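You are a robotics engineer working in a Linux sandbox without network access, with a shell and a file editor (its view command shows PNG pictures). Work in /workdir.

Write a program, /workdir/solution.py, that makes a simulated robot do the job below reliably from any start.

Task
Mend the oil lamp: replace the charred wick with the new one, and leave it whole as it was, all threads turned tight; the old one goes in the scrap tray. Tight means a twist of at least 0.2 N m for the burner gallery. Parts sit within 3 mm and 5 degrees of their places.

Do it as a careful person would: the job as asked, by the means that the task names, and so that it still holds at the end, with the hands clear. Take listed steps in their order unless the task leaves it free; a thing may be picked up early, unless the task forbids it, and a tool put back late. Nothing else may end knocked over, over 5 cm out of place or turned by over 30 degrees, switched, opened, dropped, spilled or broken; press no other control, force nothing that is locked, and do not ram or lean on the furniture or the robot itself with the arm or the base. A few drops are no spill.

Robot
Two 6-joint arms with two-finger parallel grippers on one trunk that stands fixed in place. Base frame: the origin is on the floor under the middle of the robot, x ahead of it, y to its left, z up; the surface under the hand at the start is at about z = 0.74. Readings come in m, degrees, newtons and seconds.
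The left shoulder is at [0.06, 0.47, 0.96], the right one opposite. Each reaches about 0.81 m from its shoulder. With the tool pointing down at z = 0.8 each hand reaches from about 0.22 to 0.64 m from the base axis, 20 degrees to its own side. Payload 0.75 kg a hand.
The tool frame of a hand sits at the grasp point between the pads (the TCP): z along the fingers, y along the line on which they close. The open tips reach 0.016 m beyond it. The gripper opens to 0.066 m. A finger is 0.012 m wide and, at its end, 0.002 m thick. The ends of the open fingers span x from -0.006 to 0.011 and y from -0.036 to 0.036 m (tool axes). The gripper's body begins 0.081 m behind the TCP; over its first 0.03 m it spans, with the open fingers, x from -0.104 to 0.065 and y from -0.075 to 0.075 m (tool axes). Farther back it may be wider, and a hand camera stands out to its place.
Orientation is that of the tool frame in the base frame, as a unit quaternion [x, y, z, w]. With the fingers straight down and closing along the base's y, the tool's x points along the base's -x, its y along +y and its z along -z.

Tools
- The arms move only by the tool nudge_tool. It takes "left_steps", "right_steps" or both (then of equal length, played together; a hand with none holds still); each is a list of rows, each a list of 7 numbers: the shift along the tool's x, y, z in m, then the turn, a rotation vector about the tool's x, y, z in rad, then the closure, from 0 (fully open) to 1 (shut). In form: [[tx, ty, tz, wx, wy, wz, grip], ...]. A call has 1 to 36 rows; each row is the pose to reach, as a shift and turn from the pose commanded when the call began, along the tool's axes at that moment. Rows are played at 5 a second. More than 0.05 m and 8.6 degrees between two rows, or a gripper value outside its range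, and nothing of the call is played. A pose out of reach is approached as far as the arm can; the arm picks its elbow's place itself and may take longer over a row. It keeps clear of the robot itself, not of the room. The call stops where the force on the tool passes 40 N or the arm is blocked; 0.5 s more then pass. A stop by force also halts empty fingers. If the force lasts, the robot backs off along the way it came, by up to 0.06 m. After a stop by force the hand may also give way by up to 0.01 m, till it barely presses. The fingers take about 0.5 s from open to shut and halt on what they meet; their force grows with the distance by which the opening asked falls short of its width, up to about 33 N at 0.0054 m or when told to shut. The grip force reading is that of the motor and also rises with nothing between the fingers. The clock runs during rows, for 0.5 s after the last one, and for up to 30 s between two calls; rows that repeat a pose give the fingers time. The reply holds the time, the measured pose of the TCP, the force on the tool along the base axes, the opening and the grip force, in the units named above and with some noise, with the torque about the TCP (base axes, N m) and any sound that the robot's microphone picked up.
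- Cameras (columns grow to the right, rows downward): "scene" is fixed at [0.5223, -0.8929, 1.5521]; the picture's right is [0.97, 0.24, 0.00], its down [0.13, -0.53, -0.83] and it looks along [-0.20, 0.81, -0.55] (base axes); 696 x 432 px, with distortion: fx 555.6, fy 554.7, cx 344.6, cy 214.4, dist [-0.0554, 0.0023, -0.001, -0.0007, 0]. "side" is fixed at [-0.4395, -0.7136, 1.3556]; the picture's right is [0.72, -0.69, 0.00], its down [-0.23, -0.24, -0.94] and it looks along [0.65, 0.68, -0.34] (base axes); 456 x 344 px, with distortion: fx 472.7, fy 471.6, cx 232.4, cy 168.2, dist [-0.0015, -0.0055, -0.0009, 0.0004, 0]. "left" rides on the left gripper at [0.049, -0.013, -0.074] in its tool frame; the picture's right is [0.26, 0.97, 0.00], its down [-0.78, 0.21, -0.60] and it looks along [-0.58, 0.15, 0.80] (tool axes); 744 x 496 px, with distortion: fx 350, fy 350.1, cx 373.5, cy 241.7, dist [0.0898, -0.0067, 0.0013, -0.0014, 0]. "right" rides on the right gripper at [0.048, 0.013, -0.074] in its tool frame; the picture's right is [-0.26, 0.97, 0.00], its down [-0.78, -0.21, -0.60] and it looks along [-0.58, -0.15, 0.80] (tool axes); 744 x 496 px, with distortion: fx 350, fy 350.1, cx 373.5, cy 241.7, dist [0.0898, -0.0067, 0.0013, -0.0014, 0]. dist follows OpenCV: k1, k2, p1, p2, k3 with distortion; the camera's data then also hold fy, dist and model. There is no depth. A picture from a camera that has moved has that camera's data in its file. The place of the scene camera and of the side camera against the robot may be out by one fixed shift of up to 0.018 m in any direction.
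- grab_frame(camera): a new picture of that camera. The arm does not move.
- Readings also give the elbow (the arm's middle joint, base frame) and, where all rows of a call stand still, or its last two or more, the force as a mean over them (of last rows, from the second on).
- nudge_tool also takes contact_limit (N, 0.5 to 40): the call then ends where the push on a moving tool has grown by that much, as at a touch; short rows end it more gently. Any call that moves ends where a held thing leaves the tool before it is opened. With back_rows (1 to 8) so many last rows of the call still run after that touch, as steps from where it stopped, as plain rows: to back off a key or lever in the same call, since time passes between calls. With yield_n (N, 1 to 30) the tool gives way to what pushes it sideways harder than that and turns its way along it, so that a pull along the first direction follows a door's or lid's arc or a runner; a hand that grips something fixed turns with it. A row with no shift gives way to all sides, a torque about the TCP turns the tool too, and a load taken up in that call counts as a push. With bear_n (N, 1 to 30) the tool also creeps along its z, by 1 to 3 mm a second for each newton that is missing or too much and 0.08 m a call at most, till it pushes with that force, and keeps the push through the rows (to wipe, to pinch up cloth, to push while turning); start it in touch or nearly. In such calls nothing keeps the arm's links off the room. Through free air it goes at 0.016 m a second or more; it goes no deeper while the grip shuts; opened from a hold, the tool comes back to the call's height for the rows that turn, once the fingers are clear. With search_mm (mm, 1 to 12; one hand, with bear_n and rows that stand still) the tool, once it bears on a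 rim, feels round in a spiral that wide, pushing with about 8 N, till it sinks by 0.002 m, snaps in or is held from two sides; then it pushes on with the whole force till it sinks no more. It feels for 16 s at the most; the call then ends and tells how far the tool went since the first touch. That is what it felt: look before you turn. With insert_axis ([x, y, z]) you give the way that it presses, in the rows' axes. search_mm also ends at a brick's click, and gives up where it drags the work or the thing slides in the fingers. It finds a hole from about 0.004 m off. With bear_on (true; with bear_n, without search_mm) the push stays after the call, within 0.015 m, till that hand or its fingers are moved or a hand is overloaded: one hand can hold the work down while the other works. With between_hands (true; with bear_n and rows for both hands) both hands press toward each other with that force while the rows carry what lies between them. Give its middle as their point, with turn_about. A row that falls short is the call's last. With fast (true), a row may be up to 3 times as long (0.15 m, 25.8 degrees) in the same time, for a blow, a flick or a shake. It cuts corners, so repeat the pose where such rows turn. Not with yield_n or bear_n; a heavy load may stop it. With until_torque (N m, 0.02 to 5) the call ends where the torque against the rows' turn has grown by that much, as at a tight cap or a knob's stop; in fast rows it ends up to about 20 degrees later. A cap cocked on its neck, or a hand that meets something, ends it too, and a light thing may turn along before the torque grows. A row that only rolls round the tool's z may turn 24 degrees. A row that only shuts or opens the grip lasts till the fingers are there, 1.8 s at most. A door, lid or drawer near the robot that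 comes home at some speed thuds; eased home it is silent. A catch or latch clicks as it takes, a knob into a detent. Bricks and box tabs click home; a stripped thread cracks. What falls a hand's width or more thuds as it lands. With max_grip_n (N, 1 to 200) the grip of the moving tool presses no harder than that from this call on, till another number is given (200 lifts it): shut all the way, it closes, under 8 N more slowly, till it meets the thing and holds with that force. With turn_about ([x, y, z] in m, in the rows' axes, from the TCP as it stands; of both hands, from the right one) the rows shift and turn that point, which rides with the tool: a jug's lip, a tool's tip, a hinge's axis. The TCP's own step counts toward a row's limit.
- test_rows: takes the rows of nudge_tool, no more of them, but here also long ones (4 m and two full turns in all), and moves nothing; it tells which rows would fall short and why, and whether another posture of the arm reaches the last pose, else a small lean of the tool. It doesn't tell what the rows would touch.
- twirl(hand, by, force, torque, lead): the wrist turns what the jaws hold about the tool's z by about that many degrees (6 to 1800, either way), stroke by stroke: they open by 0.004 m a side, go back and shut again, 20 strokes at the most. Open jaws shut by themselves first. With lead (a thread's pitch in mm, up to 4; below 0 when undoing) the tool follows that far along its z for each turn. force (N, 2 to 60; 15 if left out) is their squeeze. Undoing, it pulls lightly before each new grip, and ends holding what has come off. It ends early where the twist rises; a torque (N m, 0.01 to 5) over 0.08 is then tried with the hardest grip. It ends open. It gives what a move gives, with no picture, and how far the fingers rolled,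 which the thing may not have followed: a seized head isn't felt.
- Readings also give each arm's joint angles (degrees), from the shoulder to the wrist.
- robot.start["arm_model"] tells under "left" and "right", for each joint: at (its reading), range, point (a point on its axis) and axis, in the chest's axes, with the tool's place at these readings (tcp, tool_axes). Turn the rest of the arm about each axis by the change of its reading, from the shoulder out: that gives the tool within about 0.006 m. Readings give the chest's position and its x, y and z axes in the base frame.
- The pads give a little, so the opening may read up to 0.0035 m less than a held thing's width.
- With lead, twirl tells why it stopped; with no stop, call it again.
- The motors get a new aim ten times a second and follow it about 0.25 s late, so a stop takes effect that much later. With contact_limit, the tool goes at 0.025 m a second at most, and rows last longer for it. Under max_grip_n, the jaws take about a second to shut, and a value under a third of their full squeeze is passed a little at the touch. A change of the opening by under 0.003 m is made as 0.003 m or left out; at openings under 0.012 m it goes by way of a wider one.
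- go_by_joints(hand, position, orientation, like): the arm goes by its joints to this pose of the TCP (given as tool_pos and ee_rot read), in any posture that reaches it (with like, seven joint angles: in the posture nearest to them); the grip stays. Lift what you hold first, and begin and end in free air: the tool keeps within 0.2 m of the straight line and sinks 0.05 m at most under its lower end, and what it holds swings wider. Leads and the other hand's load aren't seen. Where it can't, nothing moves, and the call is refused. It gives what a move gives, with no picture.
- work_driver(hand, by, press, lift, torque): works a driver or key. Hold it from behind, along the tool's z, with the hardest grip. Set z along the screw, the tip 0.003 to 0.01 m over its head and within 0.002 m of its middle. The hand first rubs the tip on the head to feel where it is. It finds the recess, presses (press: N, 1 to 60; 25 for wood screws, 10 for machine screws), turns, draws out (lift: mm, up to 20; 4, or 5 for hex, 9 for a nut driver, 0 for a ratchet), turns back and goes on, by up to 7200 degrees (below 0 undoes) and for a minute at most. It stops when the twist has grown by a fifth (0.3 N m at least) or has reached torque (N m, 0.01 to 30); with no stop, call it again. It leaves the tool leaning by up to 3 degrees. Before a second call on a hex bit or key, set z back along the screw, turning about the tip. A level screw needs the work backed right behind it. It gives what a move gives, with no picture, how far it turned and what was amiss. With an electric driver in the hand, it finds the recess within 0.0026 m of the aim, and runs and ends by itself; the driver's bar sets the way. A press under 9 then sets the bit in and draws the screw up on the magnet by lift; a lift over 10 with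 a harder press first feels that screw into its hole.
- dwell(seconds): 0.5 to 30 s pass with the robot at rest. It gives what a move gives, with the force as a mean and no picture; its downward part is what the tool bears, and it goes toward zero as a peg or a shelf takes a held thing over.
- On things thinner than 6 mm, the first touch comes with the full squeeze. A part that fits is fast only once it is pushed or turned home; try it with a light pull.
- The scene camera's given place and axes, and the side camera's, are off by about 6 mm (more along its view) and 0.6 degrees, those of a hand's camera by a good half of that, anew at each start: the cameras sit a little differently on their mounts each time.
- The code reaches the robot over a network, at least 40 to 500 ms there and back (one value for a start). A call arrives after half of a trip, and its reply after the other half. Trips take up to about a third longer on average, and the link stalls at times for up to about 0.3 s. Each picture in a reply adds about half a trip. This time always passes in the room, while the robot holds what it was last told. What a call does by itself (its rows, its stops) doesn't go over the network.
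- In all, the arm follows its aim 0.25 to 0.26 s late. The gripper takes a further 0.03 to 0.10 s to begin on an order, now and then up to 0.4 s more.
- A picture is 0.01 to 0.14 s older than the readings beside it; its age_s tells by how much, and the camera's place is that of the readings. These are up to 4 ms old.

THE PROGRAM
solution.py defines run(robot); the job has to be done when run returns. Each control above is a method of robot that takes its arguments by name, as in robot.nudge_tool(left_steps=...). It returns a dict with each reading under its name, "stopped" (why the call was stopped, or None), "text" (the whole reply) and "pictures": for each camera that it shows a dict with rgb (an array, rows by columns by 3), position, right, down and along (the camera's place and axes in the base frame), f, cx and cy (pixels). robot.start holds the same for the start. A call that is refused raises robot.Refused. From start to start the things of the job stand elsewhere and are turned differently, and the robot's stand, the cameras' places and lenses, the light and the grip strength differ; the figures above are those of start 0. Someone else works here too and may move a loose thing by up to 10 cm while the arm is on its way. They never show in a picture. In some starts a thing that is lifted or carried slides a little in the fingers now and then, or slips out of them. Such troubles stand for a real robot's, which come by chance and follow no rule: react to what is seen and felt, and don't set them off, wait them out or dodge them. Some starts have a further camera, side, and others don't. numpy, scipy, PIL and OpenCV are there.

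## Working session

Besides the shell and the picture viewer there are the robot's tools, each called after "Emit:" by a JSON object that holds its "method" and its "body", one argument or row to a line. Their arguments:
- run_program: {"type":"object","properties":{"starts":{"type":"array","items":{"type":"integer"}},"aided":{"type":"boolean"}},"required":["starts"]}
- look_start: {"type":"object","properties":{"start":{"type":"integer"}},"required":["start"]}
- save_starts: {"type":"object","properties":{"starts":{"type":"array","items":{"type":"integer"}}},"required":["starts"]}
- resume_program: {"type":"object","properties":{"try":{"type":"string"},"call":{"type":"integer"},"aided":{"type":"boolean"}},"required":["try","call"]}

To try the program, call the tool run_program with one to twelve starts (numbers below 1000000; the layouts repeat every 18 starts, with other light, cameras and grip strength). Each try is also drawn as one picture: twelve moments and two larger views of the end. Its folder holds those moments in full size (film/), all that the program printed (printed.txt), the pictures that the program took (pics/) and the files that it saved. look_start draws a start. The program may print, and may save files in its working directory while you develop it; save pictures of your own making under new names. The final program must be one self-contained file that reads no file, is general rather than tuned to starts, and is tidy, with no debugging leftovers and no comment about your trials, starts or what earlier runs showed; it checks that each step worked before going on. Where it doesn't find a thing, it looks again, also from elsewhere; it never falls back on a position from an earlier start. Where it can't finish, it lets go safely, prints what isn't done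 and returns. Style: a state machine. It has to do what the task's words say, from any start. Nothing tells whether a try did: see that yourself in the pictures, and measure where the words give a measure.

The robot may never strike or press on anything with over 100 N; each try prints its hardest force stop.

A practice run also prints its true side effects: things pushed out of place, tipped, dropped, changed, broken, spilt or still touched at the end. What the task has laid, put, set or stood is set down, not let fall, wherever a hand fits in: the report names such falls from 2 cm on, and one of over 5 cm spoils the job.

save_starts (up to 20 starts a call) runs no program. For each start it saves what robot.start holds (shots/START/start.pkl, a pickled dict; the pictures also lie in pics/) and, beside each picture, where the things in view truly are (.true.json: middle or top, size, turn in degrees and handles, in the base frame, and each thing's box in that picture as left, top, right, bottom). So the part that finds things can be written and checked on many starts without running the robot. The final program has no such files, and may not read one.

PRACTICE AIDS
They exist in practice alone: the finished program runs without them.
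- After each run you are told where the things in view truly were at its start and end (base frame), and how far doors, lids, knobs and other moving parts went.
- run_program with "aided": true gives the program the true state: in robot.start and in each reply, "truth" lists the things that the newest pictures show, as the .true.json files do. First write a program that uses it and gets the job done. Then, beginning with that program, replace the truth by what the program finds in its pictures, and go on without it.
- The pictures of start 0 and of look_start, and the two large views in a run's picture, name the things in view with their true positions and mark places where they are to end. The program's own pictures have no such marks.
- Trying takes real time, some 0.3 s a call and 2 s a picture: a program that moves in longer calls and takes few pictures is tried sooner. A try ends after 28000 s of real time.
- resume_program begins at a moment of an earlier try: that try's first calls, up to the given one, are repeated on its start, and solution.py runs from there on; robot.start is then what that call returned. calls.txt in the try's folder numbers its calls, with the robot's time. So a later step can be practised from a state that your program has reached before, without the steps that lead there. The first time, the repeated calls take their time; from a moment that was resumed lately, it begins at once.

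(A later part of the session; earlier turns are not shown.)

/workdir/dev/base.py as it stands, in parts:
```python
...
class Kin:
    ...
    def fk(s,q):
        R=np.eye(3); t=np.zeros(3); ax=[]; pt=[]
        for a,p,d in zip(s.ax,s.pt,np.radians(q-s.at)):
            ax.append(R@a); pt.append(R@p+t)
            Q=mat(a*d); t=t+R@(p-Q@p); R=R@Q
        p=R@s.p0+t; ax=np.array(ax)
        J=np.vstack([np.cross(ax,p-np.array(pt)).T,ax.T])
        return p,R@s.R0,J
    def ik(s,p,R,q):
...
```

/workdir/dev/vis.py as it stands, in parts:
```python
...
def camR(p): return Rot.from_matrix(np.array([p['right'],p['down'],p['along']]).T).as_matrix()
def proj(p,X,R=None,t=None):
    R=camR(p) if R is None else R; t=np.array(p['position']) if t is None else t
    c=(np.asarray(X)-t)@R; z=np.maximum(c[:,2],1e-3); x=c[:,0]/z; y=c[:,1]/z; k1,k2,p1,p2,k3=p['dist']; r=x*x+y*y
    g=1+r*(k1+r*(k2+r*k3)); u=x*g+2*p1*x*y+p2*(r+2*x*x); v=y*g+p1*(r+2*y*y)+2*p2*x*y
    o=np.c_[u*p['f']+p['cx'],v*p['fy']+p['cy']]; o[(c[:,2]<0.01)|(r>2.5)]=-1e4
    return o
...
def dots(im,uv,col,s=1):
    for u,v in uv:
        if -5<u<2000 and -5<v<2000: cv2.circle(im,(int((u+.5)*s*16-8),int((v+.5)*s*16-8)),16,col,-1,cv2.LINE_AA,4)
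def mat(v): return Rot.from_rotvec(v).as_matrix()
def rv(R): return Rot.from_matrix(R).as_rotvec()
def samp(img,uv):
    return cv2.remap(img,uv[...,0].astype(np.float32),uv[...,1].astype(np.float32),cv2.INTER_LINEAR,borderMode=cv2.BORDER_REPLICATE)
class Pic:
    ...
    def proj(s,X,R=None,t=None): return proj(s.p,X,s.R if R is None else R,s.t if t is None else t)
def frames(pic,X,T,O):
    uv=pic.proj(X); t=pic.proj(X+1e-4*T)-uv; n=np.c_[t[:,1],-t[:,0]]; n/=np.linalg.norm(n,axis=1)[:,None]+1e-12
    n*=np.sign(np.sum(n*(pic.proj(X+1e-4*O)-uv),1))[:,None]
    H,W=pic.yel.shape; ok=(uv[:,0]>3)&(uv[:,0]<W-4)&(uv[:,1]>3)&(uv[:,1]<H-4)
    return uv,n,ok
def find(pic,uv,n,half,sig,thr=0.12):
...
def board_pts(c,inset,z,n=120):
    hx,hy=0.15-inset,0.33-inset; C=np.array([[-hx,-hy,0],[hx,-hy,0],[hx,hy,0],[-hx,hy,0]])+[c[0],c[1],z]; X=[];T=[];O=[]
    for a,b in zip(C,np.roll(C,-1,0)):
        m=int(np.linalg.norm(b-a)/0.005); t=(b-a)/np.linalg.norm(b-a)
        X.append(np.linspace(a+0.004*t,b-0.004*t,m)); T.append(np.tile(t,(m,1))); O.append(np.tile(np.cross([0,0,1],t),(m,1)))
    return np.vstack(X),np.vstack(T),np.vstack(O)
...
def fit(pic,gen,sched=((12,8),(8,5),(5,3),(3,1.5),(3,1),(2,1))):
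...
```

View /workdir/pics/m.jpg

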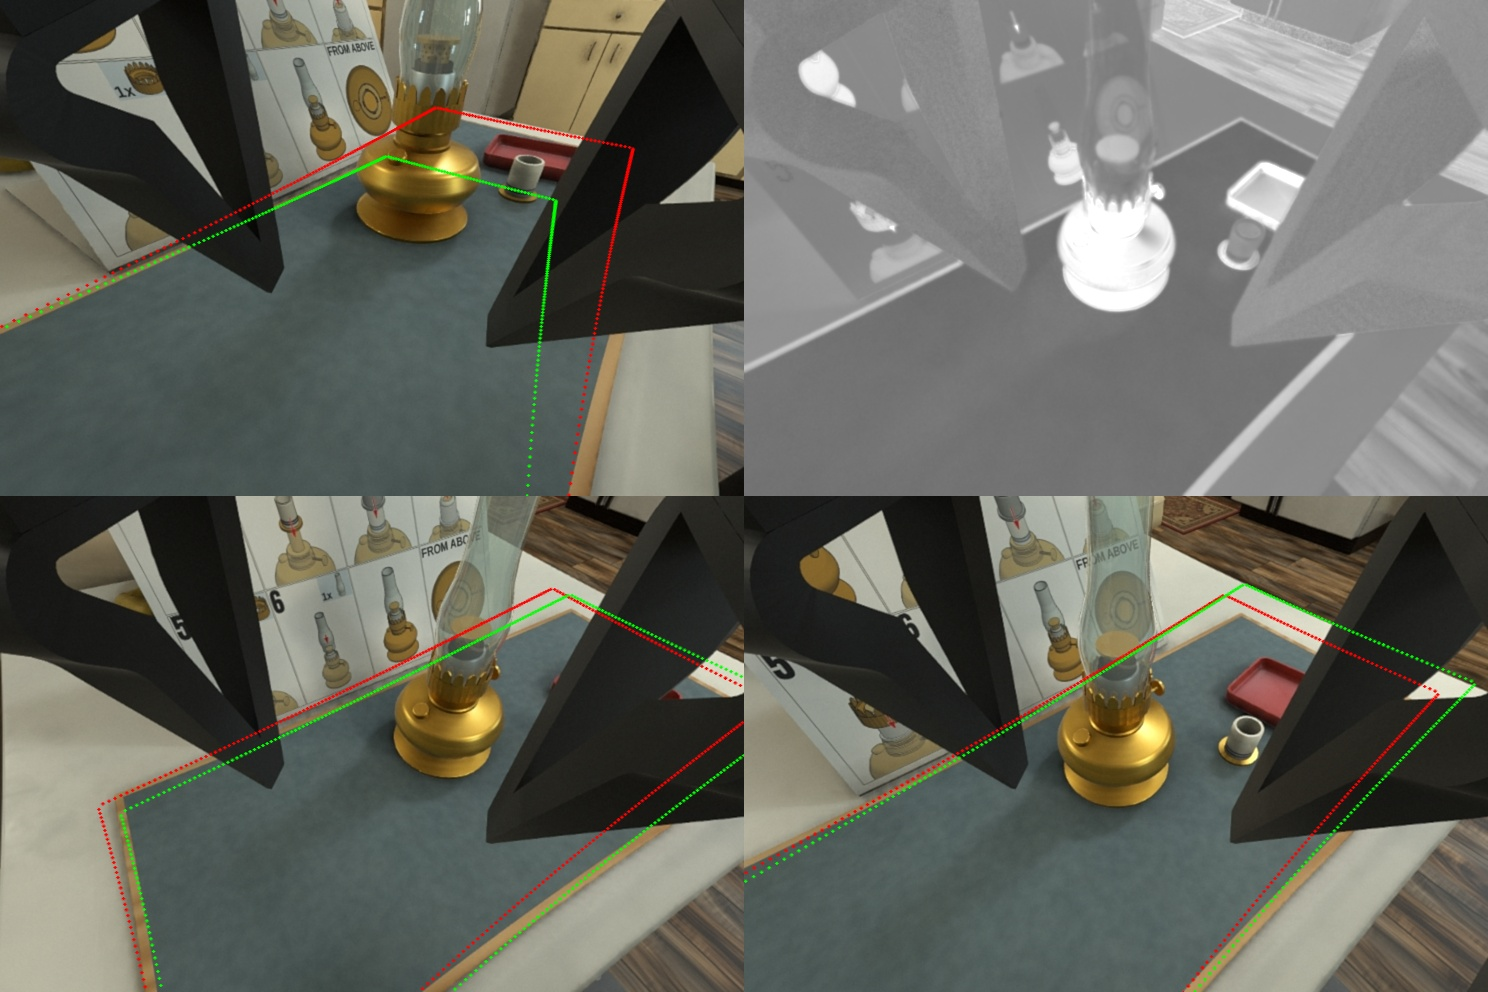

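```bash
cd /workdir; cat >> dev/vis.py <<'E'
from scipy.spatial import cKDTree
def warm_edges(pic):
    y=cv2.GaussianBlur(pic.yel,(0,0),0.8); gx=cv2.Sobel(y,5,1,0)/8; gy=cv2.Sobel(y,5,0,1)/8
    e=cv2.Canny((gx*1e4).astype(np.int16),(gy*1e4).astype(np.int16),150,300,L2gradient=True)
    v,u=np.nonzero(e); n=-np.c_[gx[v,u],gy[v,u]]; n/=np.linalg.norm(n,axis=1)[:,None]; uv=np.c_[u,v].astype(float)
    a=samp(pic.img,(uv-1.5*n)[None])[0]; b=samp(pic.img,(uv+4*n)[None])[0]
    ya=(a[:,0]-a[:,2])/(a.sum(1)+30); yb=(b[:,0]-b[:,2])/(b.sum(1)+30)
    ok=(yb<-0.02)&(ya>yb+0.13)&(ya>0.06)&(a[:,0]-a[:,1]<2.0*(a[:,1]-a[:,2]))&(b.sum(1)>100)
    return uv[ok],n[ok]
def icp(pic,gen,sigs=(40,30,20,14,10,7,5,3,2)):
    m,mn=warm_edges(pic); R0,t0=pic.R.copy(),pic.t.copy()
    for sig in sigs:
      for it in range(2):
        X,T,O=gen(pic); uv,n,ok=frames(pic,X,T,O); ok=uv[:,0]>-500; X,uv,n=X[ok],uv[ok],n[ok]
        lam=3*sig+10; dist,k=cKDTree(np.c_[uv,lam*n]).query(np.c_[m,lam*mn]); X,uv,n=X[k],uv[k],n[k]
        r=np.sum((m-uv)*n,1); w=1/(1+(dist/(sig+3))**2)**2/(1+(r/sig)**2)
        J=np.array([np.sum((pic.proj(X,mat(e[3:])@pic.R,pic.t+e[:3])-uv)*n,1)/1e-5 for e in np.eye(6)*1e-5]).T
        Pi=np.diag([1/0.01**2]*3+[1/0.05**2]*3)*sig**2*2
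        x=np.linalg.solve(J.T@(J*w[:,None])+Pi,J.T@(w*r)-Pi@np.r_[pic.t-t0,rv(pic.R@R0.T)])
        pic.t=pic.t+x[:3]; pic.R=mat(x[3:])@pic.R
    return m
class Solid:
    """Surface of revolution from a closed profile (r, z in mm), listed from the bottom outward and up."""
    def __init__(s,prof):
        s.P=np.array(prof,float)/1e3; s.z0=s.P[:,1].min(); s.h=s.P[:,1].max(); s.rm=s.P[:,0].max()
        s.grid=np.zeros((int((s.h-s.z0)*1e4)+21,int(s.rm*1e4)+11),np.uint8)
        cv2.fillPoly(s.grid,[np.round((np.where(s.P[:,:1]==0,s.P-[0.001,0],s.P)-[0,s.z0-0.001])*1e4).astype(np.int32)],1); s.grid=cv2.erode(s.grid,np.ones((3,3)))
    def hides(s,X,C):
        d=C-X; d/=np.linalg.norm(d,axis=1)[:,None]; t=0.0007+0.16*np.linspace(0,1,90)**1.7
        Q=X[:,None]+d[:,None]*t[None,:,None]; H,W=s.grid.shape
        return s.grid[np.clip(((Q[...,2]-s.z0)*1e4+10.5).astype(int),0,H-1),np.clip((np.hypot(Q[...,0],Q[...,1])*1e4+.5).astype(int),0,W-1)].any(1)
    def outline(s,C,step=0.001):
        rho=np.hypot(C[0],C[1]); ph=np.arctan2(C[1],C[0]); P=s.P; D=np.diff(P,axis=0); Ln=np.linalg.norm(D,axis=1); D=D/Ln[:,None]; N=np.c_[D[:,1],-D[:,0]]
        X=[];T=[];O=[]
        for i in range(len(D)):
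            if abs(N[i,0])>1e-3:
                q=P[i]+D[i]*np.arange(step/2,Ln[i],step)[:,None]; c=(q[:,0]+N[i,1]*(q[:,1]-C[2])/N[i,0])/rho; q=q[abs(c)<1]; c=np.arccos(c[abs(c)<1])
                for a in (ph+c,ph-c):
                    e=np.c_[np.cos(a),np.sin(a),0*a]; X.append(e*q[:,:1]+[0,0,1]*q[:,1:]); T.append(e*D[i,0]+[0,0,D[i,1]]); O.append(e*N[i,0]+[0,0,N[i,1]])
            if i and P[i,0]>0 and D[i-1,0]*D[i,1]-D[i-1,1]*D[i,0]>0:
                a=np.linspace(0,2*np.pi,int(2*np.pi*P[i,0]/step),endpoint=False); e=np.c_[np.cos(a),np.sin(a),0*a]; x=e*P[i,0]+[0,0,P[i,1]]
                n0=e*N[i-1,0]+[0,0,N[i-1,1]]; n1=e*N[i,0]+[0,0,N[i,1]]; ok=np.sum(n0*(C-x),1)*np.sum(n1*(C-x),1)<0
                X.append(x[ok]); T.append(np.cross([0,0,1],e[ok])); O.append((n0+n1)[ok])
        X,T,O=np.vstack(X),np.vstack(T),np.vstack(O); ok=~s.hides(X,C)
        return X[ok],T[ok],O[ok]
E
cat > /tmp/t.py <<'E'
exec(open('dev/vis.py').read())
LAMP=Solid([(0,0),(50,0),(50,2),(35,15),(56.5,40),(56,48),(45,57),(24,68),(22,87),(0,87)])
out={}
for s in (0,4,8):
    st,log=pickle.load(open(f'runs/004_start{s}/log.pkl','rb'))
    T={t['name']:t for t in st['truth']}; B=T['parts board']['centre']; L=np.array(T['oil lamp']['centre']); L[2]=0.752
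    def genb(pic): return board_pts(B,0.008,0.752)
    def gen(pic):
        X,T_,O=LAMP.outline(pic.t-L,0.002); return [np.vstack(a) for a in zip((X+L,T_,O),genb(pic))]
    ims=[];res=[]
    for i,(h,cp,cR,rep,f) in enumerate(log):
        pic=Pic(f['pictures'][h]); R0,t0=pic.R.copy(),pic.t.copy()
        m=icp(pic,gen); o=fit(pic,genb,((4,3),(3,1.5),(2,1),(2,1)))
        res.append((pic.R,pic.t,o['cov']))
        if s==4: print(i,h,np.round((pic.t-t0)*1e3,1),np.round(np.degrees(rv(R0.T@pic.R)),2),len(o['r']),'%.2f'%np.median(abs(o['r'])),'sd',np.round(np.sqrt(np.diag(o['cov']))[:3]*1e3,1))
        if s==4 and i in (0,1,13,16):
            im=pic.p['rgb'][:,:,::-1].copy(); dots(im,m[::2],(0,0,255)); dots(im,pic.proj(gen(pic)[0]),(0,255,0)); ims.append(im[::-1,::-1])
    if ims: cv2.imwrite('pics/m.jpg',np.vstack([np.hstack(ims[:2]),np.hstack(ims[2:])]))
    out[s]=res
pickle.dump(out,open('dev/poses.pkl','wb'))
E
time python3 /tmp/t.py
```

```text
0 left [-5.9  5.8  8.5] [-0.86  3.13 -2.95] 71 0.08 sd [ 6.4 10.   5.5]
1 left [-4.8  8.5  6.1] [-0.35  3.35 -3.01] 113 0.05 sd [7.7 5.3 3.4]
2 left [-9.  -1.8  9.7] [-1.6   2.   -3.59] 150 0.05 sd [1.3 1.6 1.1]
3 left [-8.8  1.8  8.9] [-1.73  2.31 -3.45] 137 0.07 sd [6.2 1.9 2.3]
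4 left [-16.6  -4.3   5.8] [-0.76  1.12 -4.62] 122 0.07 sd [4.5 8.8 4. ]
5 left [-16.1   2.2   8.7] [-1.58  1.98 -4.  ] 134 0.07 sd [8.2 9.5 6. ]
6 left [-3.4  8.9  9. ] [-0.1   3.11 -3.6 ] 120 0.06 sd [ 6.9 10.   4.9]
7 left [-3.7 11.7  7.6] [-0.1   3.98 -2.06] 182 0.09 sd [5.  7.7 3.8]
8 left [-4.  -5.7 -1.9] [-1.98  3.3  -2.42] 124 0.06 sd [8.2 9.9 9.3]
9 left [-8.1 -0.4  9.5] [-1.73  2.34 -3.41] 158 0.08 sd [1.3 0.8 1. ]
10 left [-7.7  4.8  8.2] [-1.65  3.33 -2.66] 126 0.07 sd [3.2 2.1 0.4]
11 left [-4.8  5.7  4.1] [ 0.02  3.44 -2.91] 133 0.07 sd [ 8.2 10.   0.9]
12 left [-10.6   0.7   8.2] [-1.89  2.21 -3.49] 167 0.06 sd [1.  1.  1.1]
13 left [-10.    1.3   8.3] [-1.86  2.4  -3.36] 182 0.07 sd [0.9 0.9 0.9]
14 left [-5.7 -0.1 12.5] [-1.07  2.63 -3.17] 107 0.05 sd [8.  6.7 8.4]
15 left [-8.9  1.6  8.6] [-1.76  2.61 -3.2 ] 148 0.08 sd [0.9 0.7 0.7]
16 left [-8.9  3.1  9.5] [-1.76  2.16 -3.52] 148 0.08 sd [2.6 2.4 2.2]
17 left [-5.1  5.4  8.4] [-1.4   3.3  -2.64] 102 0.07 sd [2.2 2.3 0.4]
18 left [-4.   6.2 13.5] [-0.75  2.13 -3.98] 73 0.08 sd [ 5.6 10.   6.4]
19 left [-7.5  2.9  9. ] [-1.63  2.46 -3.29] 102 0.06 sd [2.3 2.2 1.4]
20 left [-5.7  5.7  8.6] [-1.31  3.6  -2.48] 148 0.10 sd [2.1 1.6 0.3]
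21 left [-7.4  5.   8.1] [-1.27  3.7  -2.34] 139 0.08 sd [2.4 0.3 0.6]
22 left [-5.9  6.7  9. ] [-1.65  3.4  -2.74] 162 0.07 sd [2.  3.6 1. ]
23 left [-9.3  1.7  8.5] [-1.79  2.65 -3.14] 157 0.06 sd [1.4 0.7 0.9]
24 left [-4.7  8.9  7.5] [-0.89  3.48 -2.65] 122 0.07 sd [7.4 6.3 2.2]
25 left [-6.2  4.9 10.8] [-0.55  4.33 -1.91] 165 0.08 sd [ 7.2 10.   4.4]
26 right [-0.5  7.   0.8] [-1.39  0.52 -0.47] 110 0.07 sd [ 7.  10.   5.2]
27 right [-1.1  6.6 -3.4] [-1.04 -0.67 -1.51] 112 0.10 sd [ 8.2 10.   0.3]
28 right [-0.4  7.2 -1.8] [-1.4   0.31 -0.64] 118 0.08 sd [ 8.2 10.   2.4]
29 right [0.5 7.3 0.8] [-0.61  1.35  0.21] 97 0.06 sd [ 7.2 10.   4.9]
30 right [-5.9  5.7 -2.6] [-1.72 -0.04 -0.62] 152 0.08 sd [2.4 1.2 1.6]
31 right [-6.5  6.1 -2.9] [-1.98  1.03 -0.57] 108 0.11 sd [3.5 7.5 3.7]
32 right [-0.8  7.6 -2.7] [-1.33 -0.32 -1.03] 96 0.08 sd [ 8.7 10.   1.1]
33 right [-4.5  5.5 -2.8] [-0.77 -1.32 -1.78] 189 0.09 sd [ 8.1 10.   3.1]
34 right [  4.4   4.  -10.8] [-1.89  4.64 -0.37] 47 0.11 sd [ 9.8 10.   8.5]
35 right [-3.9  7.7  0.1] [-1.45  1.15 -0.27] 104 0.07 sd [ 5.2 10.   6.8]
real	0m12.227s
user	0m10.066s
sys	0m0.328s
```

View /workdir/pics/m.jpg

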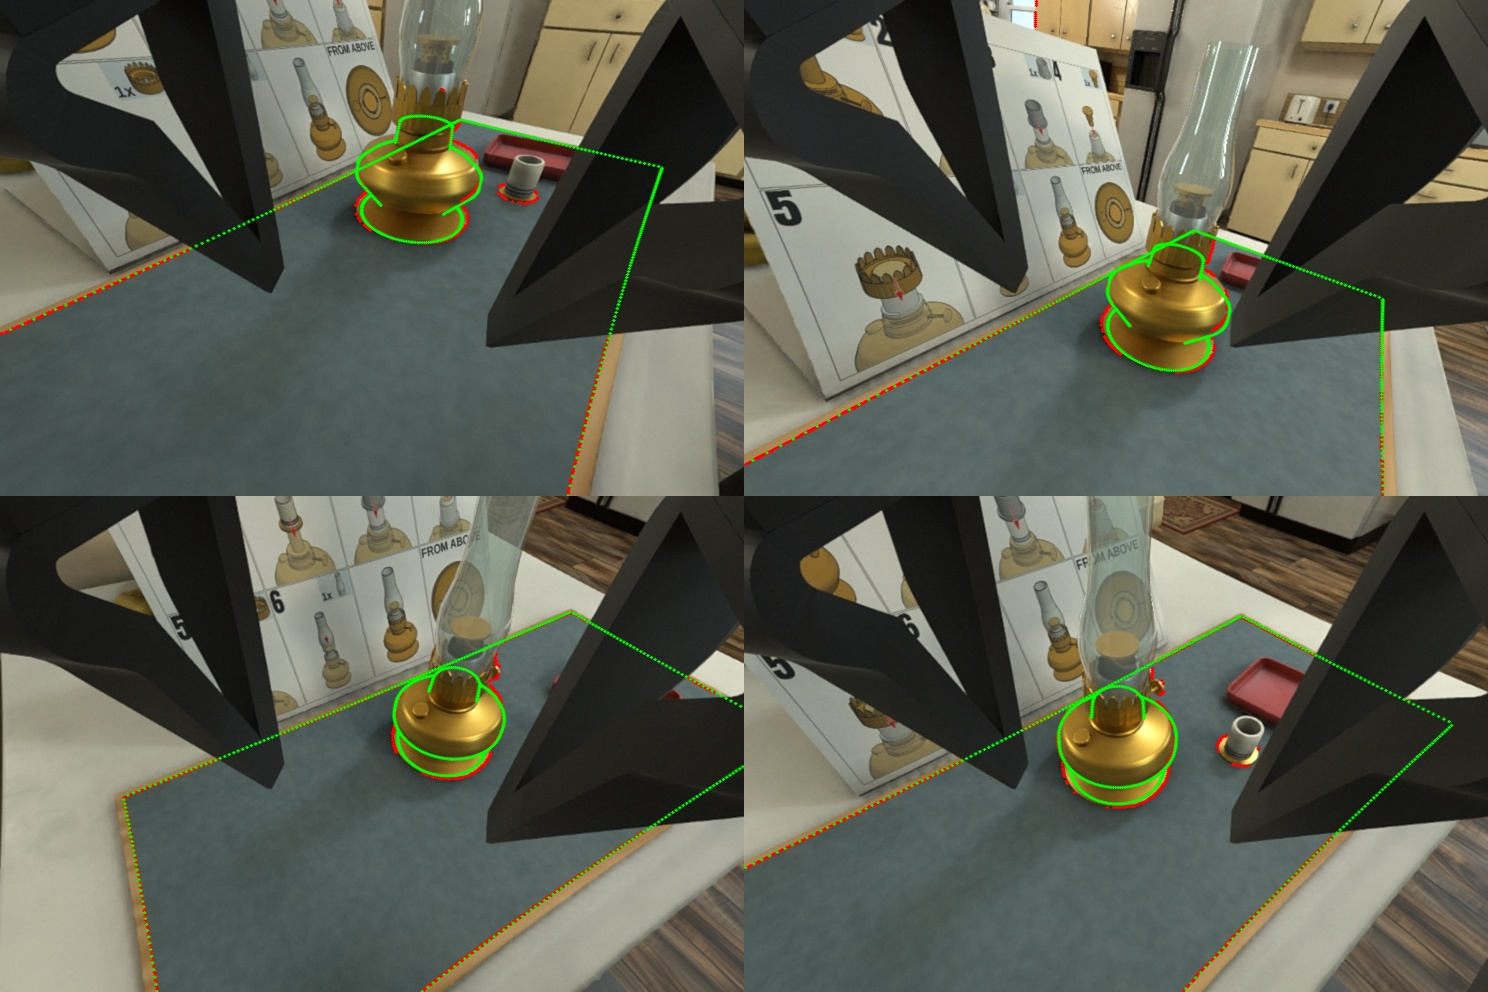

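```bash
cd /workdir; cat > /tmp/t.py <<'E'
exec(open('dev/vis.py').read())
P=pickle.load(open('dev/poses.pkl','rb'))
rs=np.arange(0,62,0.25); zs=np.arange(-4,125,0.25); a=np.linspace(0,2*np.pi,180,endpoint=False)
acc=[]
for s in (0,4,8):
    st,log=pickle.load(open(f'runs/004_start{s}/log.pkl','rb'))
    T={t['name']:t for t in st['truth']}; L=np.array(T['oil lamp']['centre']); L[2]=0.752
    for (h,cp,cR,rep,f),(R,t,cov) in zip(log,P[s]):
        if np.sqrt(np.diag(cov))[:3].max()>0.0028 or h!='left': continue
        pic=Pic(f['pictures'][h]); pic.R,pic.t=R,t
        out=((pic.yel<0.12)&(pic.lum>55)&(pic.lum<150)).astype(np.float32)
        X=np.stack(np.broadcast_arrays(rs[None,:,None]*np.cos(a),rs[None,:,None]*np.sin(a),zs[::2,None,None]),-1).reshape(-1,3)/1e3+L
        uv=pic.proj(X).reshape(len(zs[::2]),-1,2); o=cv2.remap(out,uv[...,0].astype('f'),uv[...,1].astype('f'),1).reshape(len(zs[::2]),len(rs),-1)
        acc.append(np.sort(o,2)[:,:,-3]>0.5)
m=np.mean(acc,0); print(len(acc))
import matplotlib; matplotlib.use('Agg'); import matplotlib.pyplot as plt
plt.figure(figsize=(6,10)); plt.imshow(m,origin='lower',extent=[0,62,-4,125],cmap='turbo'); plt.xticks(range(0,62,5)); plt.yticks(range(0,125,5)); plt.grid(alpha=.3); plt.tight_layout(); plt.savefig('pics/m.png',dpi=90)
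E
time python3 /tmp/t.py
```

```text
Traceback (most recent call last):
  File "/tmp/t.py", line 13, in <module>
    uv=pic.proj(X).reshape(len(zs[::2]),-1,2); o=cv2.remap(out,uv[...,0].astype('f'),uv[...,1].astype('f'),1).reshape(len(zs[::2]),len(rs),-1)
                                                 ~~~~~~~~~^^^^^^^^^^^^^^^^^^^^^^^^^^^^^^^^^^^^^^^^^^^^^^^^^^^
cv2.error: OpenCV(4.12.0) /io/opencv/modules/imgproc/src/imgwarp.cpp:1713: error: (-215:Assertion failed) dst.cols < SHRT_MAX && dst.rows < SHRT_MAX && src.cols < SHRT_MAX && src.rows < SHRT_MAX in function 'remap'


real	0m2.653s
user	0m1.434s
sys	0m1.239s
```

View /workdir/pics/m.png

```text
The path /workdir/pics/m.png does not exist. Please provide a valid path.
```

```bash
cd /workdir; sed -i 's/uv=pic.proj(X).reshape(len(zs\[::2\]),-1,2)/uv=pic.proj(X).reshape(-1,len(rs)*90,2)/' /tmp/t.py; python3 -c "import matplotlib" ; time python3 /tmp/t.py
```

```text
26Traceback (most recent call last):
  File "<string>", line 1, in <module>
    import matplotlib
ModuleNotFoundError: No module named 'matplotlib'
Traceback (most recent call last):
  File "/tmp/t.py", line 16, in <module>
    import matplotlib; matplotlib.use('Agg'); import matplotlib.pyplot as plt
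    ^^^^^^^^^^^^^^^^^
ModuleNotFoundError: No module named 'matplotlib'

real	0m27.281s
user	0m21.987s
sys	0m7.403s
```

```bash
cd /workdir; sed -i '/matplotlib/d; /^plt/d' /tmp/t.py; cat >> /tmp/t.py <<'E'
for z,row in list(zip(zs[::2],m))[::4]:
    print('%d:'%z, '/'.join('%.1f'%rs[np.argmax(row>q)] for q in (0.15,0.3)),end='  ')
E
python3 /tmp/t.py
```

```text
26
-4: 50.5/53.2  -2: 53.5/53.8  0: 52.5/54.5  2: 51.0/54.5  4: 49.5/54.2  6: 49.2/54.0  8: 47.5/53.2  10: 46.2/53.0  12: 45.2/52.8  14: 44.5/52.2  16: 42.8/51.8  18: 41.5/51.2  20: 39.8/50.2  22: 38.2/50.0  24: 37.0/49.8  26: 35.8/50.2  28: 30.5/50.5  30: 29.0/51.0  32: 32.2/51.5  34: 31.0/52.0  36: 26.0/52.8  38: 25.5/53.5  40: 24.8/54.2  42: 23.5/51.5  44: 22.5/49.5  46: 21.8/47.8  48: 21.0/45.5  50: 20.2/43.8  52: 19.5/41.5  54: 19.0/39.2  56: 18.2/37.0  58: 17.8/33.5  60: 16.8/31.5  62: 15.0/29.2  64: 13.5/27.2  66: 11.8/25.2  68: 10.2/18.0  70: 8.5/15.5  72: 7.0/13.8  74: 6.0/11.0  76: 5.0/9.2  78: 3.8/7.2  80: 2.8/5.8  82: 1.8/4.5  84: 0.8/2.8  86: 0.0/1.8  88: 0.0/1.0  90: 0.0/0.0  92: 0.0/0.0  94: 0.0/0.0  96: 0.0/0.0  98: 0.0/0.0  100: 0.0/0.0  102: 0.0/0.0  104: 0.0/0.0  106: 0.0/0.0  108: 0.0/0.0  110: 0.0/0.0  112: 0.0/0.0  114: 0.0/0.0  116: 0.0/0.0  118: 0.0/0.0  120: 0.0/0.0  122: 0.0/0.0  124: 0.0/0.0  
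```

```bash
cd /workdir; cat > /tmp/t.py <<'E'
exec(open('dev/vis.py').read())
P=pickle.load(open('dev/poses.pkl','rb'))
th=np.radians(np.arange(-60,71,10.))
g0=np.array([(30,20),(45,27),(54,36),(56.5,44),(55,50),(45,58),(24,69)],float)
h=(np.c_[np.cos(th),np.sin(th)]@g0.T).max(1); rf=54.; hf=2.; inset=8.; lx=np.zeros(2)
def prof():
    N=np.c_[np.cos(th),np.sin(th)]; V=[np.linalg.solve(N[i:i+2],h[i:i+2]) for i in range(len(th)-1)]
    V=[V[0]]+[v for u,v in zip(V[:-1],V[1:]) if v[1]>u[1]+0.01]
    a=((h[0]-N[0,0]*30)/N[0,1]); b=((h[-1]-N[-1,0]*23)/N[-1,1])
    return [(0,0),(rf,0),(rf,hf),(30,min(a,V[0][1])-1)]+[tuple(v) for v in V]+[(23,b),(22,87),(0,87)]
V=[]
for s in (0,4,8):
    st,log=pickle.load(open(f'runs/004_start{s}/log.pkl','rb'))
    T={t['name']:t for t in st['truth']}; L=np.array(T['oil lamp']['centre']); L[2]=0.752
    for (hh,cp,cR,rep,f),(R,t,cov) in zip(log,P[s]):
        pic=Pic(f['pictures'][hh]); pic.R0,pic.t0=pic.R,pic.t; pic.R,pic.t=R,t; pic.L=L; pic.B=T['parts board']['centre']; pic.s=s; V.append(pic)
K=len(th)+5
for rnd,(half,sig) in enumerate([(8,5),(5,3),(4,2),(3,1.5),(2,1),(2,1),(2,1),(2,1)]):
    S=Solid(prof()); HH=np.zeros((K,K)); bb=np.zeros(K); keep=[]; allr=[]
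    for pic in V:
        X,T,O=S.outline(pic.t-pic.L,0.0015); ok=(X[:,2]<hf/1e3+1e-5)|((X[:,2]>0.024)&(np.hypot(X[:,0],X[:,1])>0.04)); X,T,O=X[ok]+pic.L+np.r_[lx,0]/1e3,T[ok],O[ok]; nl=len(X)
        X,T,O=[np.vstack(a) for a in zip((X,T,O),board_pts(pic.B,inset/1e3,0.752))]; isl=np.arange(len(X))<nl
        uv,n,ok=frames(pic,X,T,O); X,T,O,uv,n,isl=[a[ok] for a in (X,T,O,uv,n,isl)]
        d,ok=find(pic,uv,n,half,sig); X,T,O,uv,n,isl,r=[a[ok] for a in (X,T,O,uv,n,isl,d)]
        J=np.array([np.sum((pic.proj(X,mat(e[3:])@pic.R,pic.t+e[:3])-uv)*n,1)/1e-5 for e in np.eye(6)*1e-5]).T
        dd=lambda D:np.sum((pic.proj(X+D*1e-5)-uv)*n,1)/1e-2
        N=np.cross(T,pic.t-X); N/=np.linalg.norm(N,axis=1)[:,None]; N*=np.sign(np.sum(N*O,1))[:,None]; a=np.arcsin(N[:,2])
        foot=isl&(X[:,2]<0.76); fo=isl&~foot; G=np.zeros((len(X),K)); e=(X-pic.L)*[1,1,0]; e/=np.linalg.norm(e,axis=1)[:,None]
        for k in range(len(th)): G[:,k]=fo*dd(N)*np.clip(1-abs(a-th[k])/np.radians(10),0,1)
        G[:,-5]=foot*dd(e); G[:,-4]=(foot&(X[:,2]>0.7521))*dd(np.array([0,0,1.])); G[:,-3]=~isl*dd(O); G[:,-2]=isl*dd(np.array([1.,0,0])); G[:,-1]=isl*dd(np.array([0,1.,0]))
        w=1/(1+(r/(0.4*sig))**2); Pi=np.diag([1/0.02**2]*3+[1/0.1**2]*3)*0.3
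        A=J.T@(J*w[:,None])+Pi; Bm=J.T@(G*w[:,None]); g=J.T@(w*r)-Pi@np.r_[pic.t-pic.t0,rv(pic.R@pic.R0.T)]; Ai=np.linalg.inv(A); pic.cov=Ai
        HH+=G.T@(G*w[:,None])-Bm.T@Ai@Bm; bb+=G.T@(w*r)-Bm.T@Ai@g; keep.append((Ai,Bm,g)); allr.append(np.c_[r,isl,foot])
    x=np.linalg.solve(HH+np.eye(K)*3,bb); h+=x[:-5]; rf+=x[-5]; hf+=x[-4]; inset+=x[-3]; lx+=x[-2:]
    for pic,(Ai,Bm,g) in zip(V,keep):
        y=Ai@(g-Bm@x); pic.t=pic.t+y[:3]; pic.R=mat(y[3:])@pic.R
    a=np.vstack(allr); print(rf,hf,inset,lx,[np.round(np.median(abs(a[m,0])),3) for m in (a[:,1]==0,(a[:,1]==1)&(a[:,2]==0),a[:,2]==1)])
print(h); print(np.round(prof(),1).tolist())
pickle.dump({s:[(p.R,p.t,p.cov) for p in V if p.s==s] for s in (0,4,8)},open('dev/poses2.pkl','wb'))
E
time python3 /tmp/t.py
```

```text
54.28395627273641 3.7863950602954874 8.007578509072859 [ 0.3973 -0.6502] [np.float64(0.076), np.float64(1.361), np.float64(1.336)]
54.421020328525785 3.6994030809083913 8.171784454456093 [ 0.4427 -0.7184] [np.float64(0.123), np.float64(0.638), np.float64(0.535)]
54.45140612576709 3.7050499907889085 8.23135602715073 [ 0.4324 -0.7002] [np.float64(0.114), np.float64(0.359), np.float64(0.404)]
54.46482739461059 3.710364873143463 8.261411549518186 [ 0.418  -0.6597] [np.float64(0.107), np.float64(0.301), np.float64(0.365)]
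54.477309955891975 3.6979137934815354 8.282945326228088 [ 0.4055 -0.6285] [np.float64(0.102), np.float64(0.264), np.float64(0.335)]
54.488668726076014 3.6839198654397802 8.292817921499276 [ 0.3956 -0.6104] [np.float64(0.096), np.float64(0.262), np.float64(0.318)]
54.49632537748469 3.666337759825964 8.30242349321502 [ 0.3877 -0.5921] [np.float64(0.092), np.float64(0.259), np.float64(0.307)]
54.50468145923798 3.6568344411060205 8.301644733227029 [ 0.3801 -0.5833] [np.float64(0.092), np.float64(0.258), np.float64(0.3)]
[ 0.8802 10.3408 17.1607 28.2238 38.8689 48.3554 56.5144 63.3929 68.465  72.8343 76.3856 77.8768 77.3502 74.3021]
[[0.0, 0.0], [54.5, 0.0], [54.5, 3.7], [30.0, 15.3], [47.7, 26.5], [55.1, 38.9], [56.3, 41.1], [56.4, 41.2], [56.5, 42.0], [56.5, 44.6], [56.4, 45.2], [53.7, 52.7], [49.7, 59.6], [48.7, 60.8], [47.2, 62.1], [23.0, 70.7], [22.0, 87.0], [0.0, 87.0]]
real	0m7.558s
user	0m6.096s
sys	0m0.786s
```

```bash
cd /workdir; cat >> /tmp/t.py <<'E'
ims=[]
for i in (13,22,36+20,72+20):
    pic=V[i]; X,T,O=S.outline(pic.t-pic.L,0.003); uv=pic.proj(X+pic.L+np.r_[lx,0]/1e3); c=pic.proj([pic.L+[0,0,0.04]])[0].astype(int)
    im=cv2.resize(pic.p['rgb'][:,:,::-1],None,fx=4,fy=4,interpolation=cv2.INTER_CUBIC); dots(im,uv,(0,255,0),4); im=cv2.copyMakeBorder(im,400,400,400,400,0)
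    ims.append(im[4*c[1]+50:4*c[1]+750,4*c[0]:4*c[0]+800][::-1,::-1])
cv2.imwrite('pics/m.jpg',np.vstack([np.hstack(ims[:2]),np.hstack(ims[2:])]),[1,93])
E
python3 /tmp/t.py >/dev/null
```

```text
(no output)
```

View /workdir/pics/m.jpg

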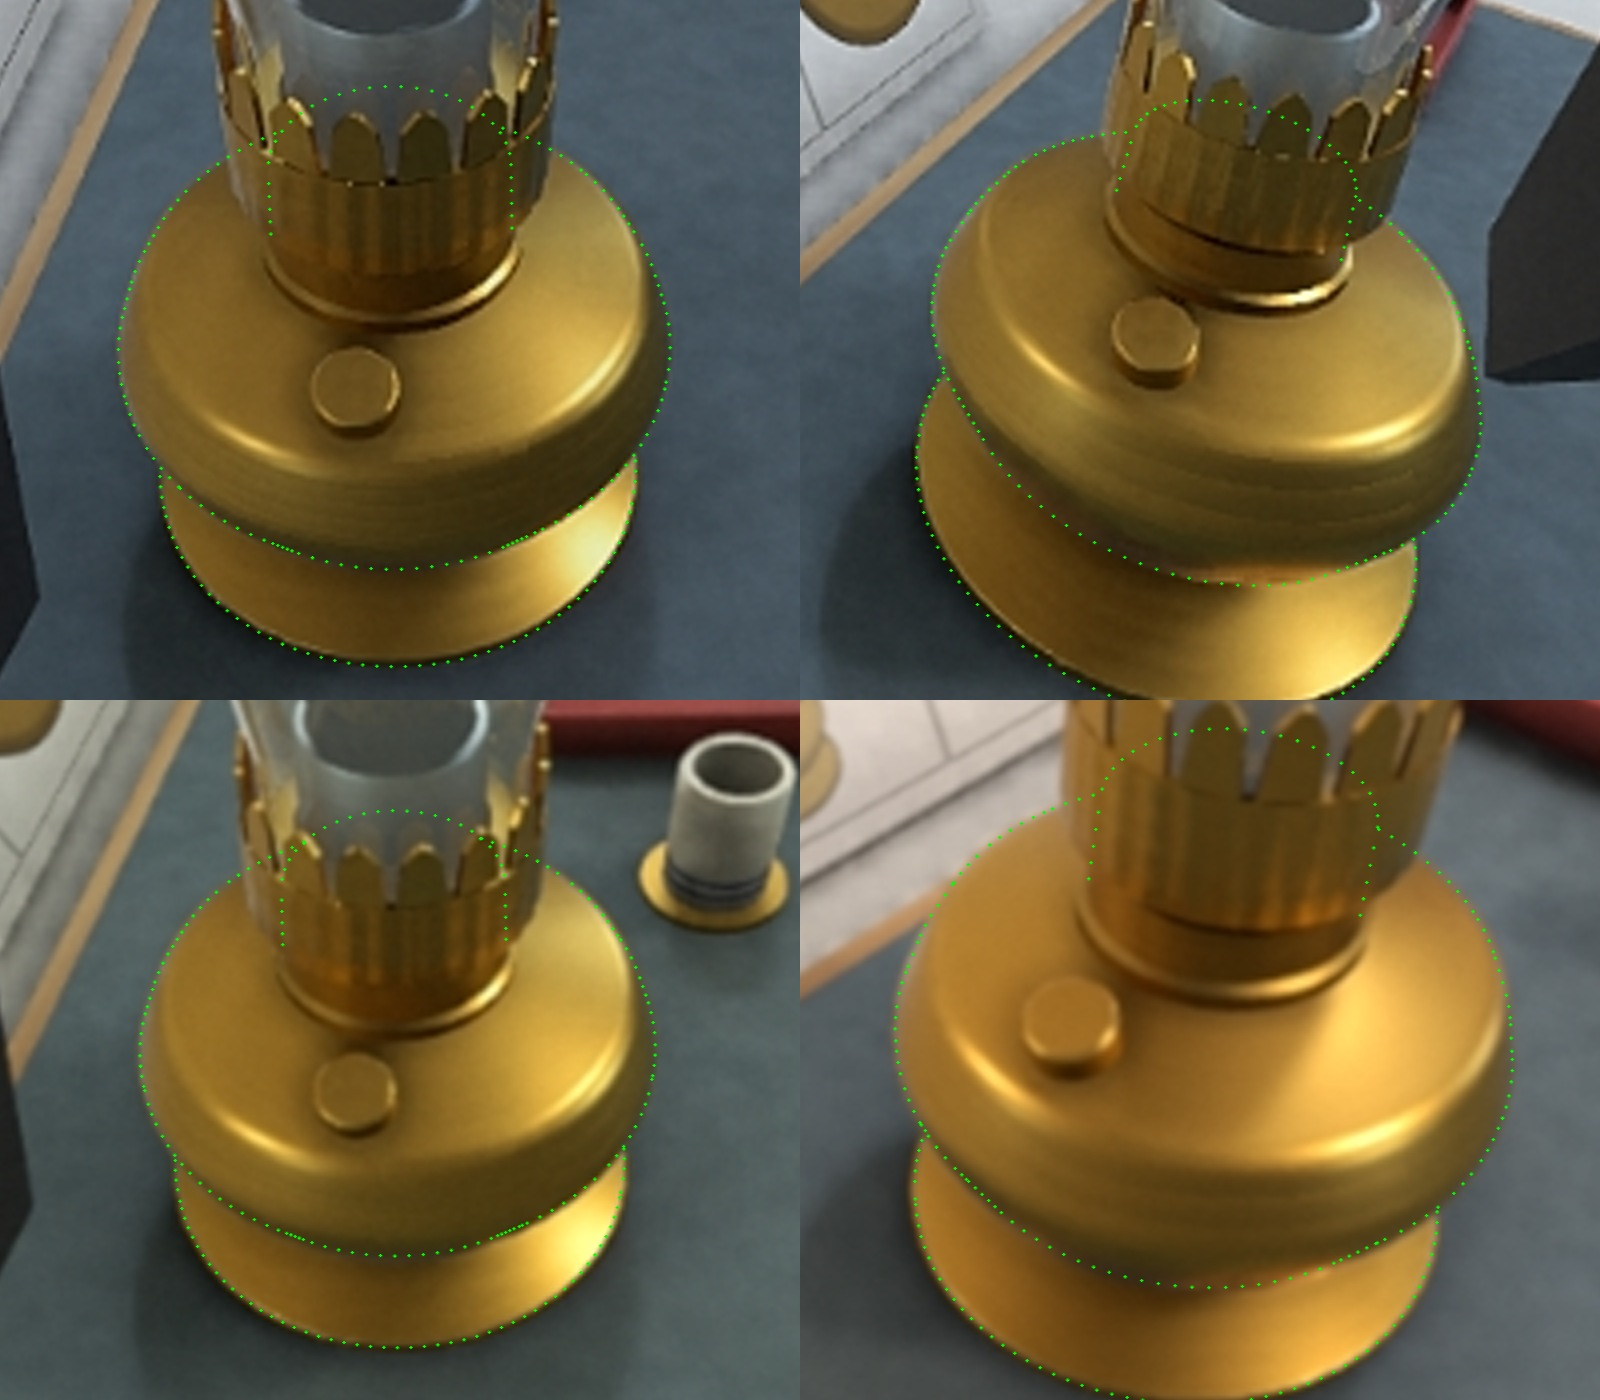

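```bash
cd /workdir; python3 - <<'E'
s=open('/tmp/t.py').read()
s=s[:s.index('ims=[]\nfor i in (13')]
s=s.replace("hf=2.;","hf=3.; z0=1.;").replace("[(0,0),(rf,0),(rf,hf)","[(0,z0),(rf,z0),(rf,hf)").replace("K=len(th)+5","K=len(th)+6").replace("h+=x[:-5];","h+=x[:-6]; z0+=x[-6]; hf=max(hf,z0+.2);").replace("(foot&(X[:,2]>0.7521))*dd(np.array([0,0,1.]));","(foot&(X[:,2]>0.75201+z0/1e3))*dd(np.array([0,0,1.])); G[:,-6]=(foot&(X[:,2]<0.75201+z0/1e3))*dd(np.array([0,0,1.]));").replace("print(rf,hf","print(z0,rf,hf").replace("(2,1),(2,1),(2,1),(2,1)]","(2,1),(2,1),(2,1),(2,1)]+[(2,1)]*5")
open('/tmp/t.py','w').write(s)
E
python3 /tmp/t.py | tail -3; cp /tmp/t.py dev/fit_lamp.py
cat > /tmp/u.py <<'E'
exec(open('dev/base.py').read()); exec(open('dev/vis.py').read())
from scipy.optimize import least_squares
P=pickle.load(open('dev/poses2.pkl','rb'))
for s in (0,4,8):
    st,log=pickle.load(open(f'runs/004_start{s}/log.pkl','rb'))
    for hand in ('left','right'):
        k=Kin(st,hand); D=[]
        for (h,cp,cR,rep,f),(R,t,cov) in zip(log,P[s]):
            if h!=hand: continue
            p=f['pictures'][h]; q=np.array(rep[h+'_joint angles'])[k.idx]; fp,fR,J=k.fk(q); R0=camR(p); t0=np.array(p['position'])
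            Jc=J.copy(); Jc[:3]+=np.cross(J[3:].T,t0-fp).T
            e=np.r_[t-t0,rv(R@R0.T)]; dq=np.linalg.solve(Jc,e); qc,_=k.ik(cp,cR,q)
            D.append((q,e,Jc,cov,fR))
            if s==4 and hand=='left': print(np.round(q),np.round(np.degrees(dq),2),'sd',np.round(np.sqrt(np.diag(cov))[:3].max()*1e3,1),'cmd-q',np.round(qc-q,2))
E
python3 /tmp/u.py
```

```text
3.1763427725168816 54.60245304696144 4.26410272169045 8.057102415144554 [-0.0286 -0.0923] [np.float64(0.078), np.float64(0.356), np.float64(0.186)]
[-1.5994  9.1408 13.465  26.2876 35.8835 47.4684 55.6457 63.4004 68.7062 73.4701 77.1655 78.7591 78.1961 75.4369]
[[0.0, 3.2], [54.6, 3.2], [54.6, 4.3], [30.0, 18.2], [52.6, 32.2], [58.5, 48.8], [57.6, 53.4], [55.6, 49.5], [53.1, 54.9], [49.8, 60.7], [48.9, 61.8], [47.8, 62.7], [46.9, 63.2], [23.0, 71.9], [22.0, 87.0], [0.0, 87.0]]
[ 17.   1. 130.  19.  41. -69.] [-1.19 -2.69  1.82  0.34 -0.53  2.86] sd 0.8 cmd-q [-0.05  0.59  0.34 -0.09 -0.27  0.3 ]
[ 10.   1. 123.  36.  48. -84.] [-1.57 -2.31  2.03  0.29 -0.63  2.62] sd 0.5 cmd-q [-0.24 -0.76 -0.44  0.04  0.15 -0.04]
[ 35.   5. 102.  -0.  83.  -0.] [ 0.55 -2.74  1.35  0.11 -0.45  4.6 ] sd 0.6 cmd-q [ 0.12  0.49 -0.6   0.2   0.25  0.06]
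[ 34.  11.  87.  -0.  83. -17.] [ 0.11 -3.09  2.45  0.11 -1.42  4.23] sd 0.7 cmd-q [-0.19  0.16 -0.13  0.08 -0.29 -0.2 ]
[ 54.   4. 111. -26.  46.  54.] [ 1.79 -2.66  2.09 -0.14 -0.66  5.88] sd 0.5 cmd-q [ 0.06 -1.17  0.26  0.24 -0.25  0.04]
[ 45. -13. 114.  -6.  51.  10.] [ 1.17 -3.2   1.98 -0.5  -0.46  5.62] sd 1.4 cmd-q [-0.19 -0.87  0.33  0.44 -0.05 -0.13]
[ 16.  -2. 131.  39.  36. -76.] [-1.29 -2.71  2.36  0.59 -0.67  2.65] sd 0.6 cmd-q [-0.2   0.27  0.55 -0.05 -0.19  0.11]
[   8.   27.   79.   15.   78. -108.] [-1.01 -1.22  0.67  0.1  -0.98  3.23] sd 0.4 cmd-q [-0.1   0.37 -0.4  -0.3  -0.3  -0.33]
[ 18.  21.  90.   0.  70. -58.] [ 1.05 -2.85  1.44 -1.61 -0.15  6.56] sd 7.1 cmd-q [ 0.21 -1.7   0.57 -0.34 -0.15  0.39]
[ 38.  11.  99.  -3.  80. -17.] [ 0.28 -2.68  1.53  0.16 -0.76  4.32] sd 0.5 cmd-q [-0.23 -1.1   0.3   0.08 -0.03 -0.08]
[ 27.  15.  97.  -0.  68. -54.] [-0.5  -2.51  1.78  0.21 -1.17  3.54] sd 0.5 cmd-q [-0.2   0.64 -0.91  0.36 -0.11 -0.19]
[  0.  12. 115.  38.  51. -97.] [-0.91 -1.4   1.17 -0.27 -0.64  3.74] sd 1.0 cmd-q [-0.23 -0.87  0.93 -0.02 -0.65  0.09]
[ 33.  -1. 110.   0.  73. -10.] [ 0.28 -3.03  1.6   0.13 -0.46  4.37] sd 0.6 cmd-q [-0.17 -0.9  -0.56 -0.01  0.4  -0.14]
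[ 33.  -5. 109.   0.  77. -17.] [ 0.1  -2.91  1.33  0.13 -0.33  4.19] sd 0.6 cmd-q [-0.35 -0.99 -0.55 -0.01  0.08 -0.35]
[ 24.  23.  92.  -7.  72. -43.] [ 0.54 -2.43  1.5  -0.37 -0.61  5.11] sd 1.1 cmd-q [-0.07  0.15 -0.13 -0.24 -0.22 -0.08]
[ 30.   3. 108.  -0.  70. -26.] [-0.15 -2.87  1.68  0.17 -0.69  3.88] sd 0.6 cmd-q [ 0.16 -0.88  0.04  0.18 -0.13  0.09]
[ 42.   3. 103.  -0.  74. -15.] [ 0.36 -2.92  1.77  0.13 -0.85  4.47] sd 0.6 cmd-q [ 0.1   0.43 -0.1   0.19 -0.29 -0.17]
[ 28.  16. 106.  -0.  57. -64.] [-0.6  -2.36  1.55  0.35 -1.07  3.31] sd 0.4 cmd-q [-0.24  0.3   0.31  0.15 -0.3  -0.31]
[ 34.   5. 126.  12.  38. -39.] [-0.36 -2.98  2.11  0.51 -0.72  3.53] sd 0.6 cmd-q [ 0.31 -0.95  0.48  0.17 -0.58  0.22]
[ 34.  12. 108.   0.  59. -29.] [-0.04 -2.85  2.07  0.21 -1.06  3.99] sd 0.5 cmd-q [-0.03  0.62 -0.56 -0.23  0.18  0.37]
[ 28.  14.  94.  -0.  72. -69.] [-0.63 -2.18  1.23  0.25 -0.97  3.44] sd 0.5 cmd-q [-0.27  0.48 -0.6   0.05  0.33 -0.23]
[ 17.   8. 109.   0.  65. -69.] [-0.81 -2.26  1.11  0.14 -0.69  3.23] sd 0.5 cmd-q [-0.27 -1.38  0.47 -0.05 -0.18  0.05]
[ 35.  36.  36.  -0. 108. -60.] [-0.38 -2.87  2.99  0.23 -2.06  3.96] sd 0.9 cmd-q [-0.01  0.11  0.    0.16 -0.09 -0.15]
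[ 27.   4. 103.  -0.  75. -27.] [-0.12 -3.    1.94  0.08 -0.94  3.94] sd 0.8 cmd-q [-0.55 -1.16  0.01  0.08 -0.21 -0.38]
[ 13.  -2. 102.  15.  77. -75.] [-1.43 -1.97  0.96  0.19 -0.47  2.92] sd 1.2 cmd-q [-0.09 -1.23 -0.38 -0.14  0.19 -0.1 ]
[ 15.  27.  88.   0.  64. -94.] [-0.67 -1.78  0.99  0.22 -1.06  3.35] sd 0.4 cmd-q [ 0.17  0.43 -0.31 -0.05 -0.42 -0.03]
```

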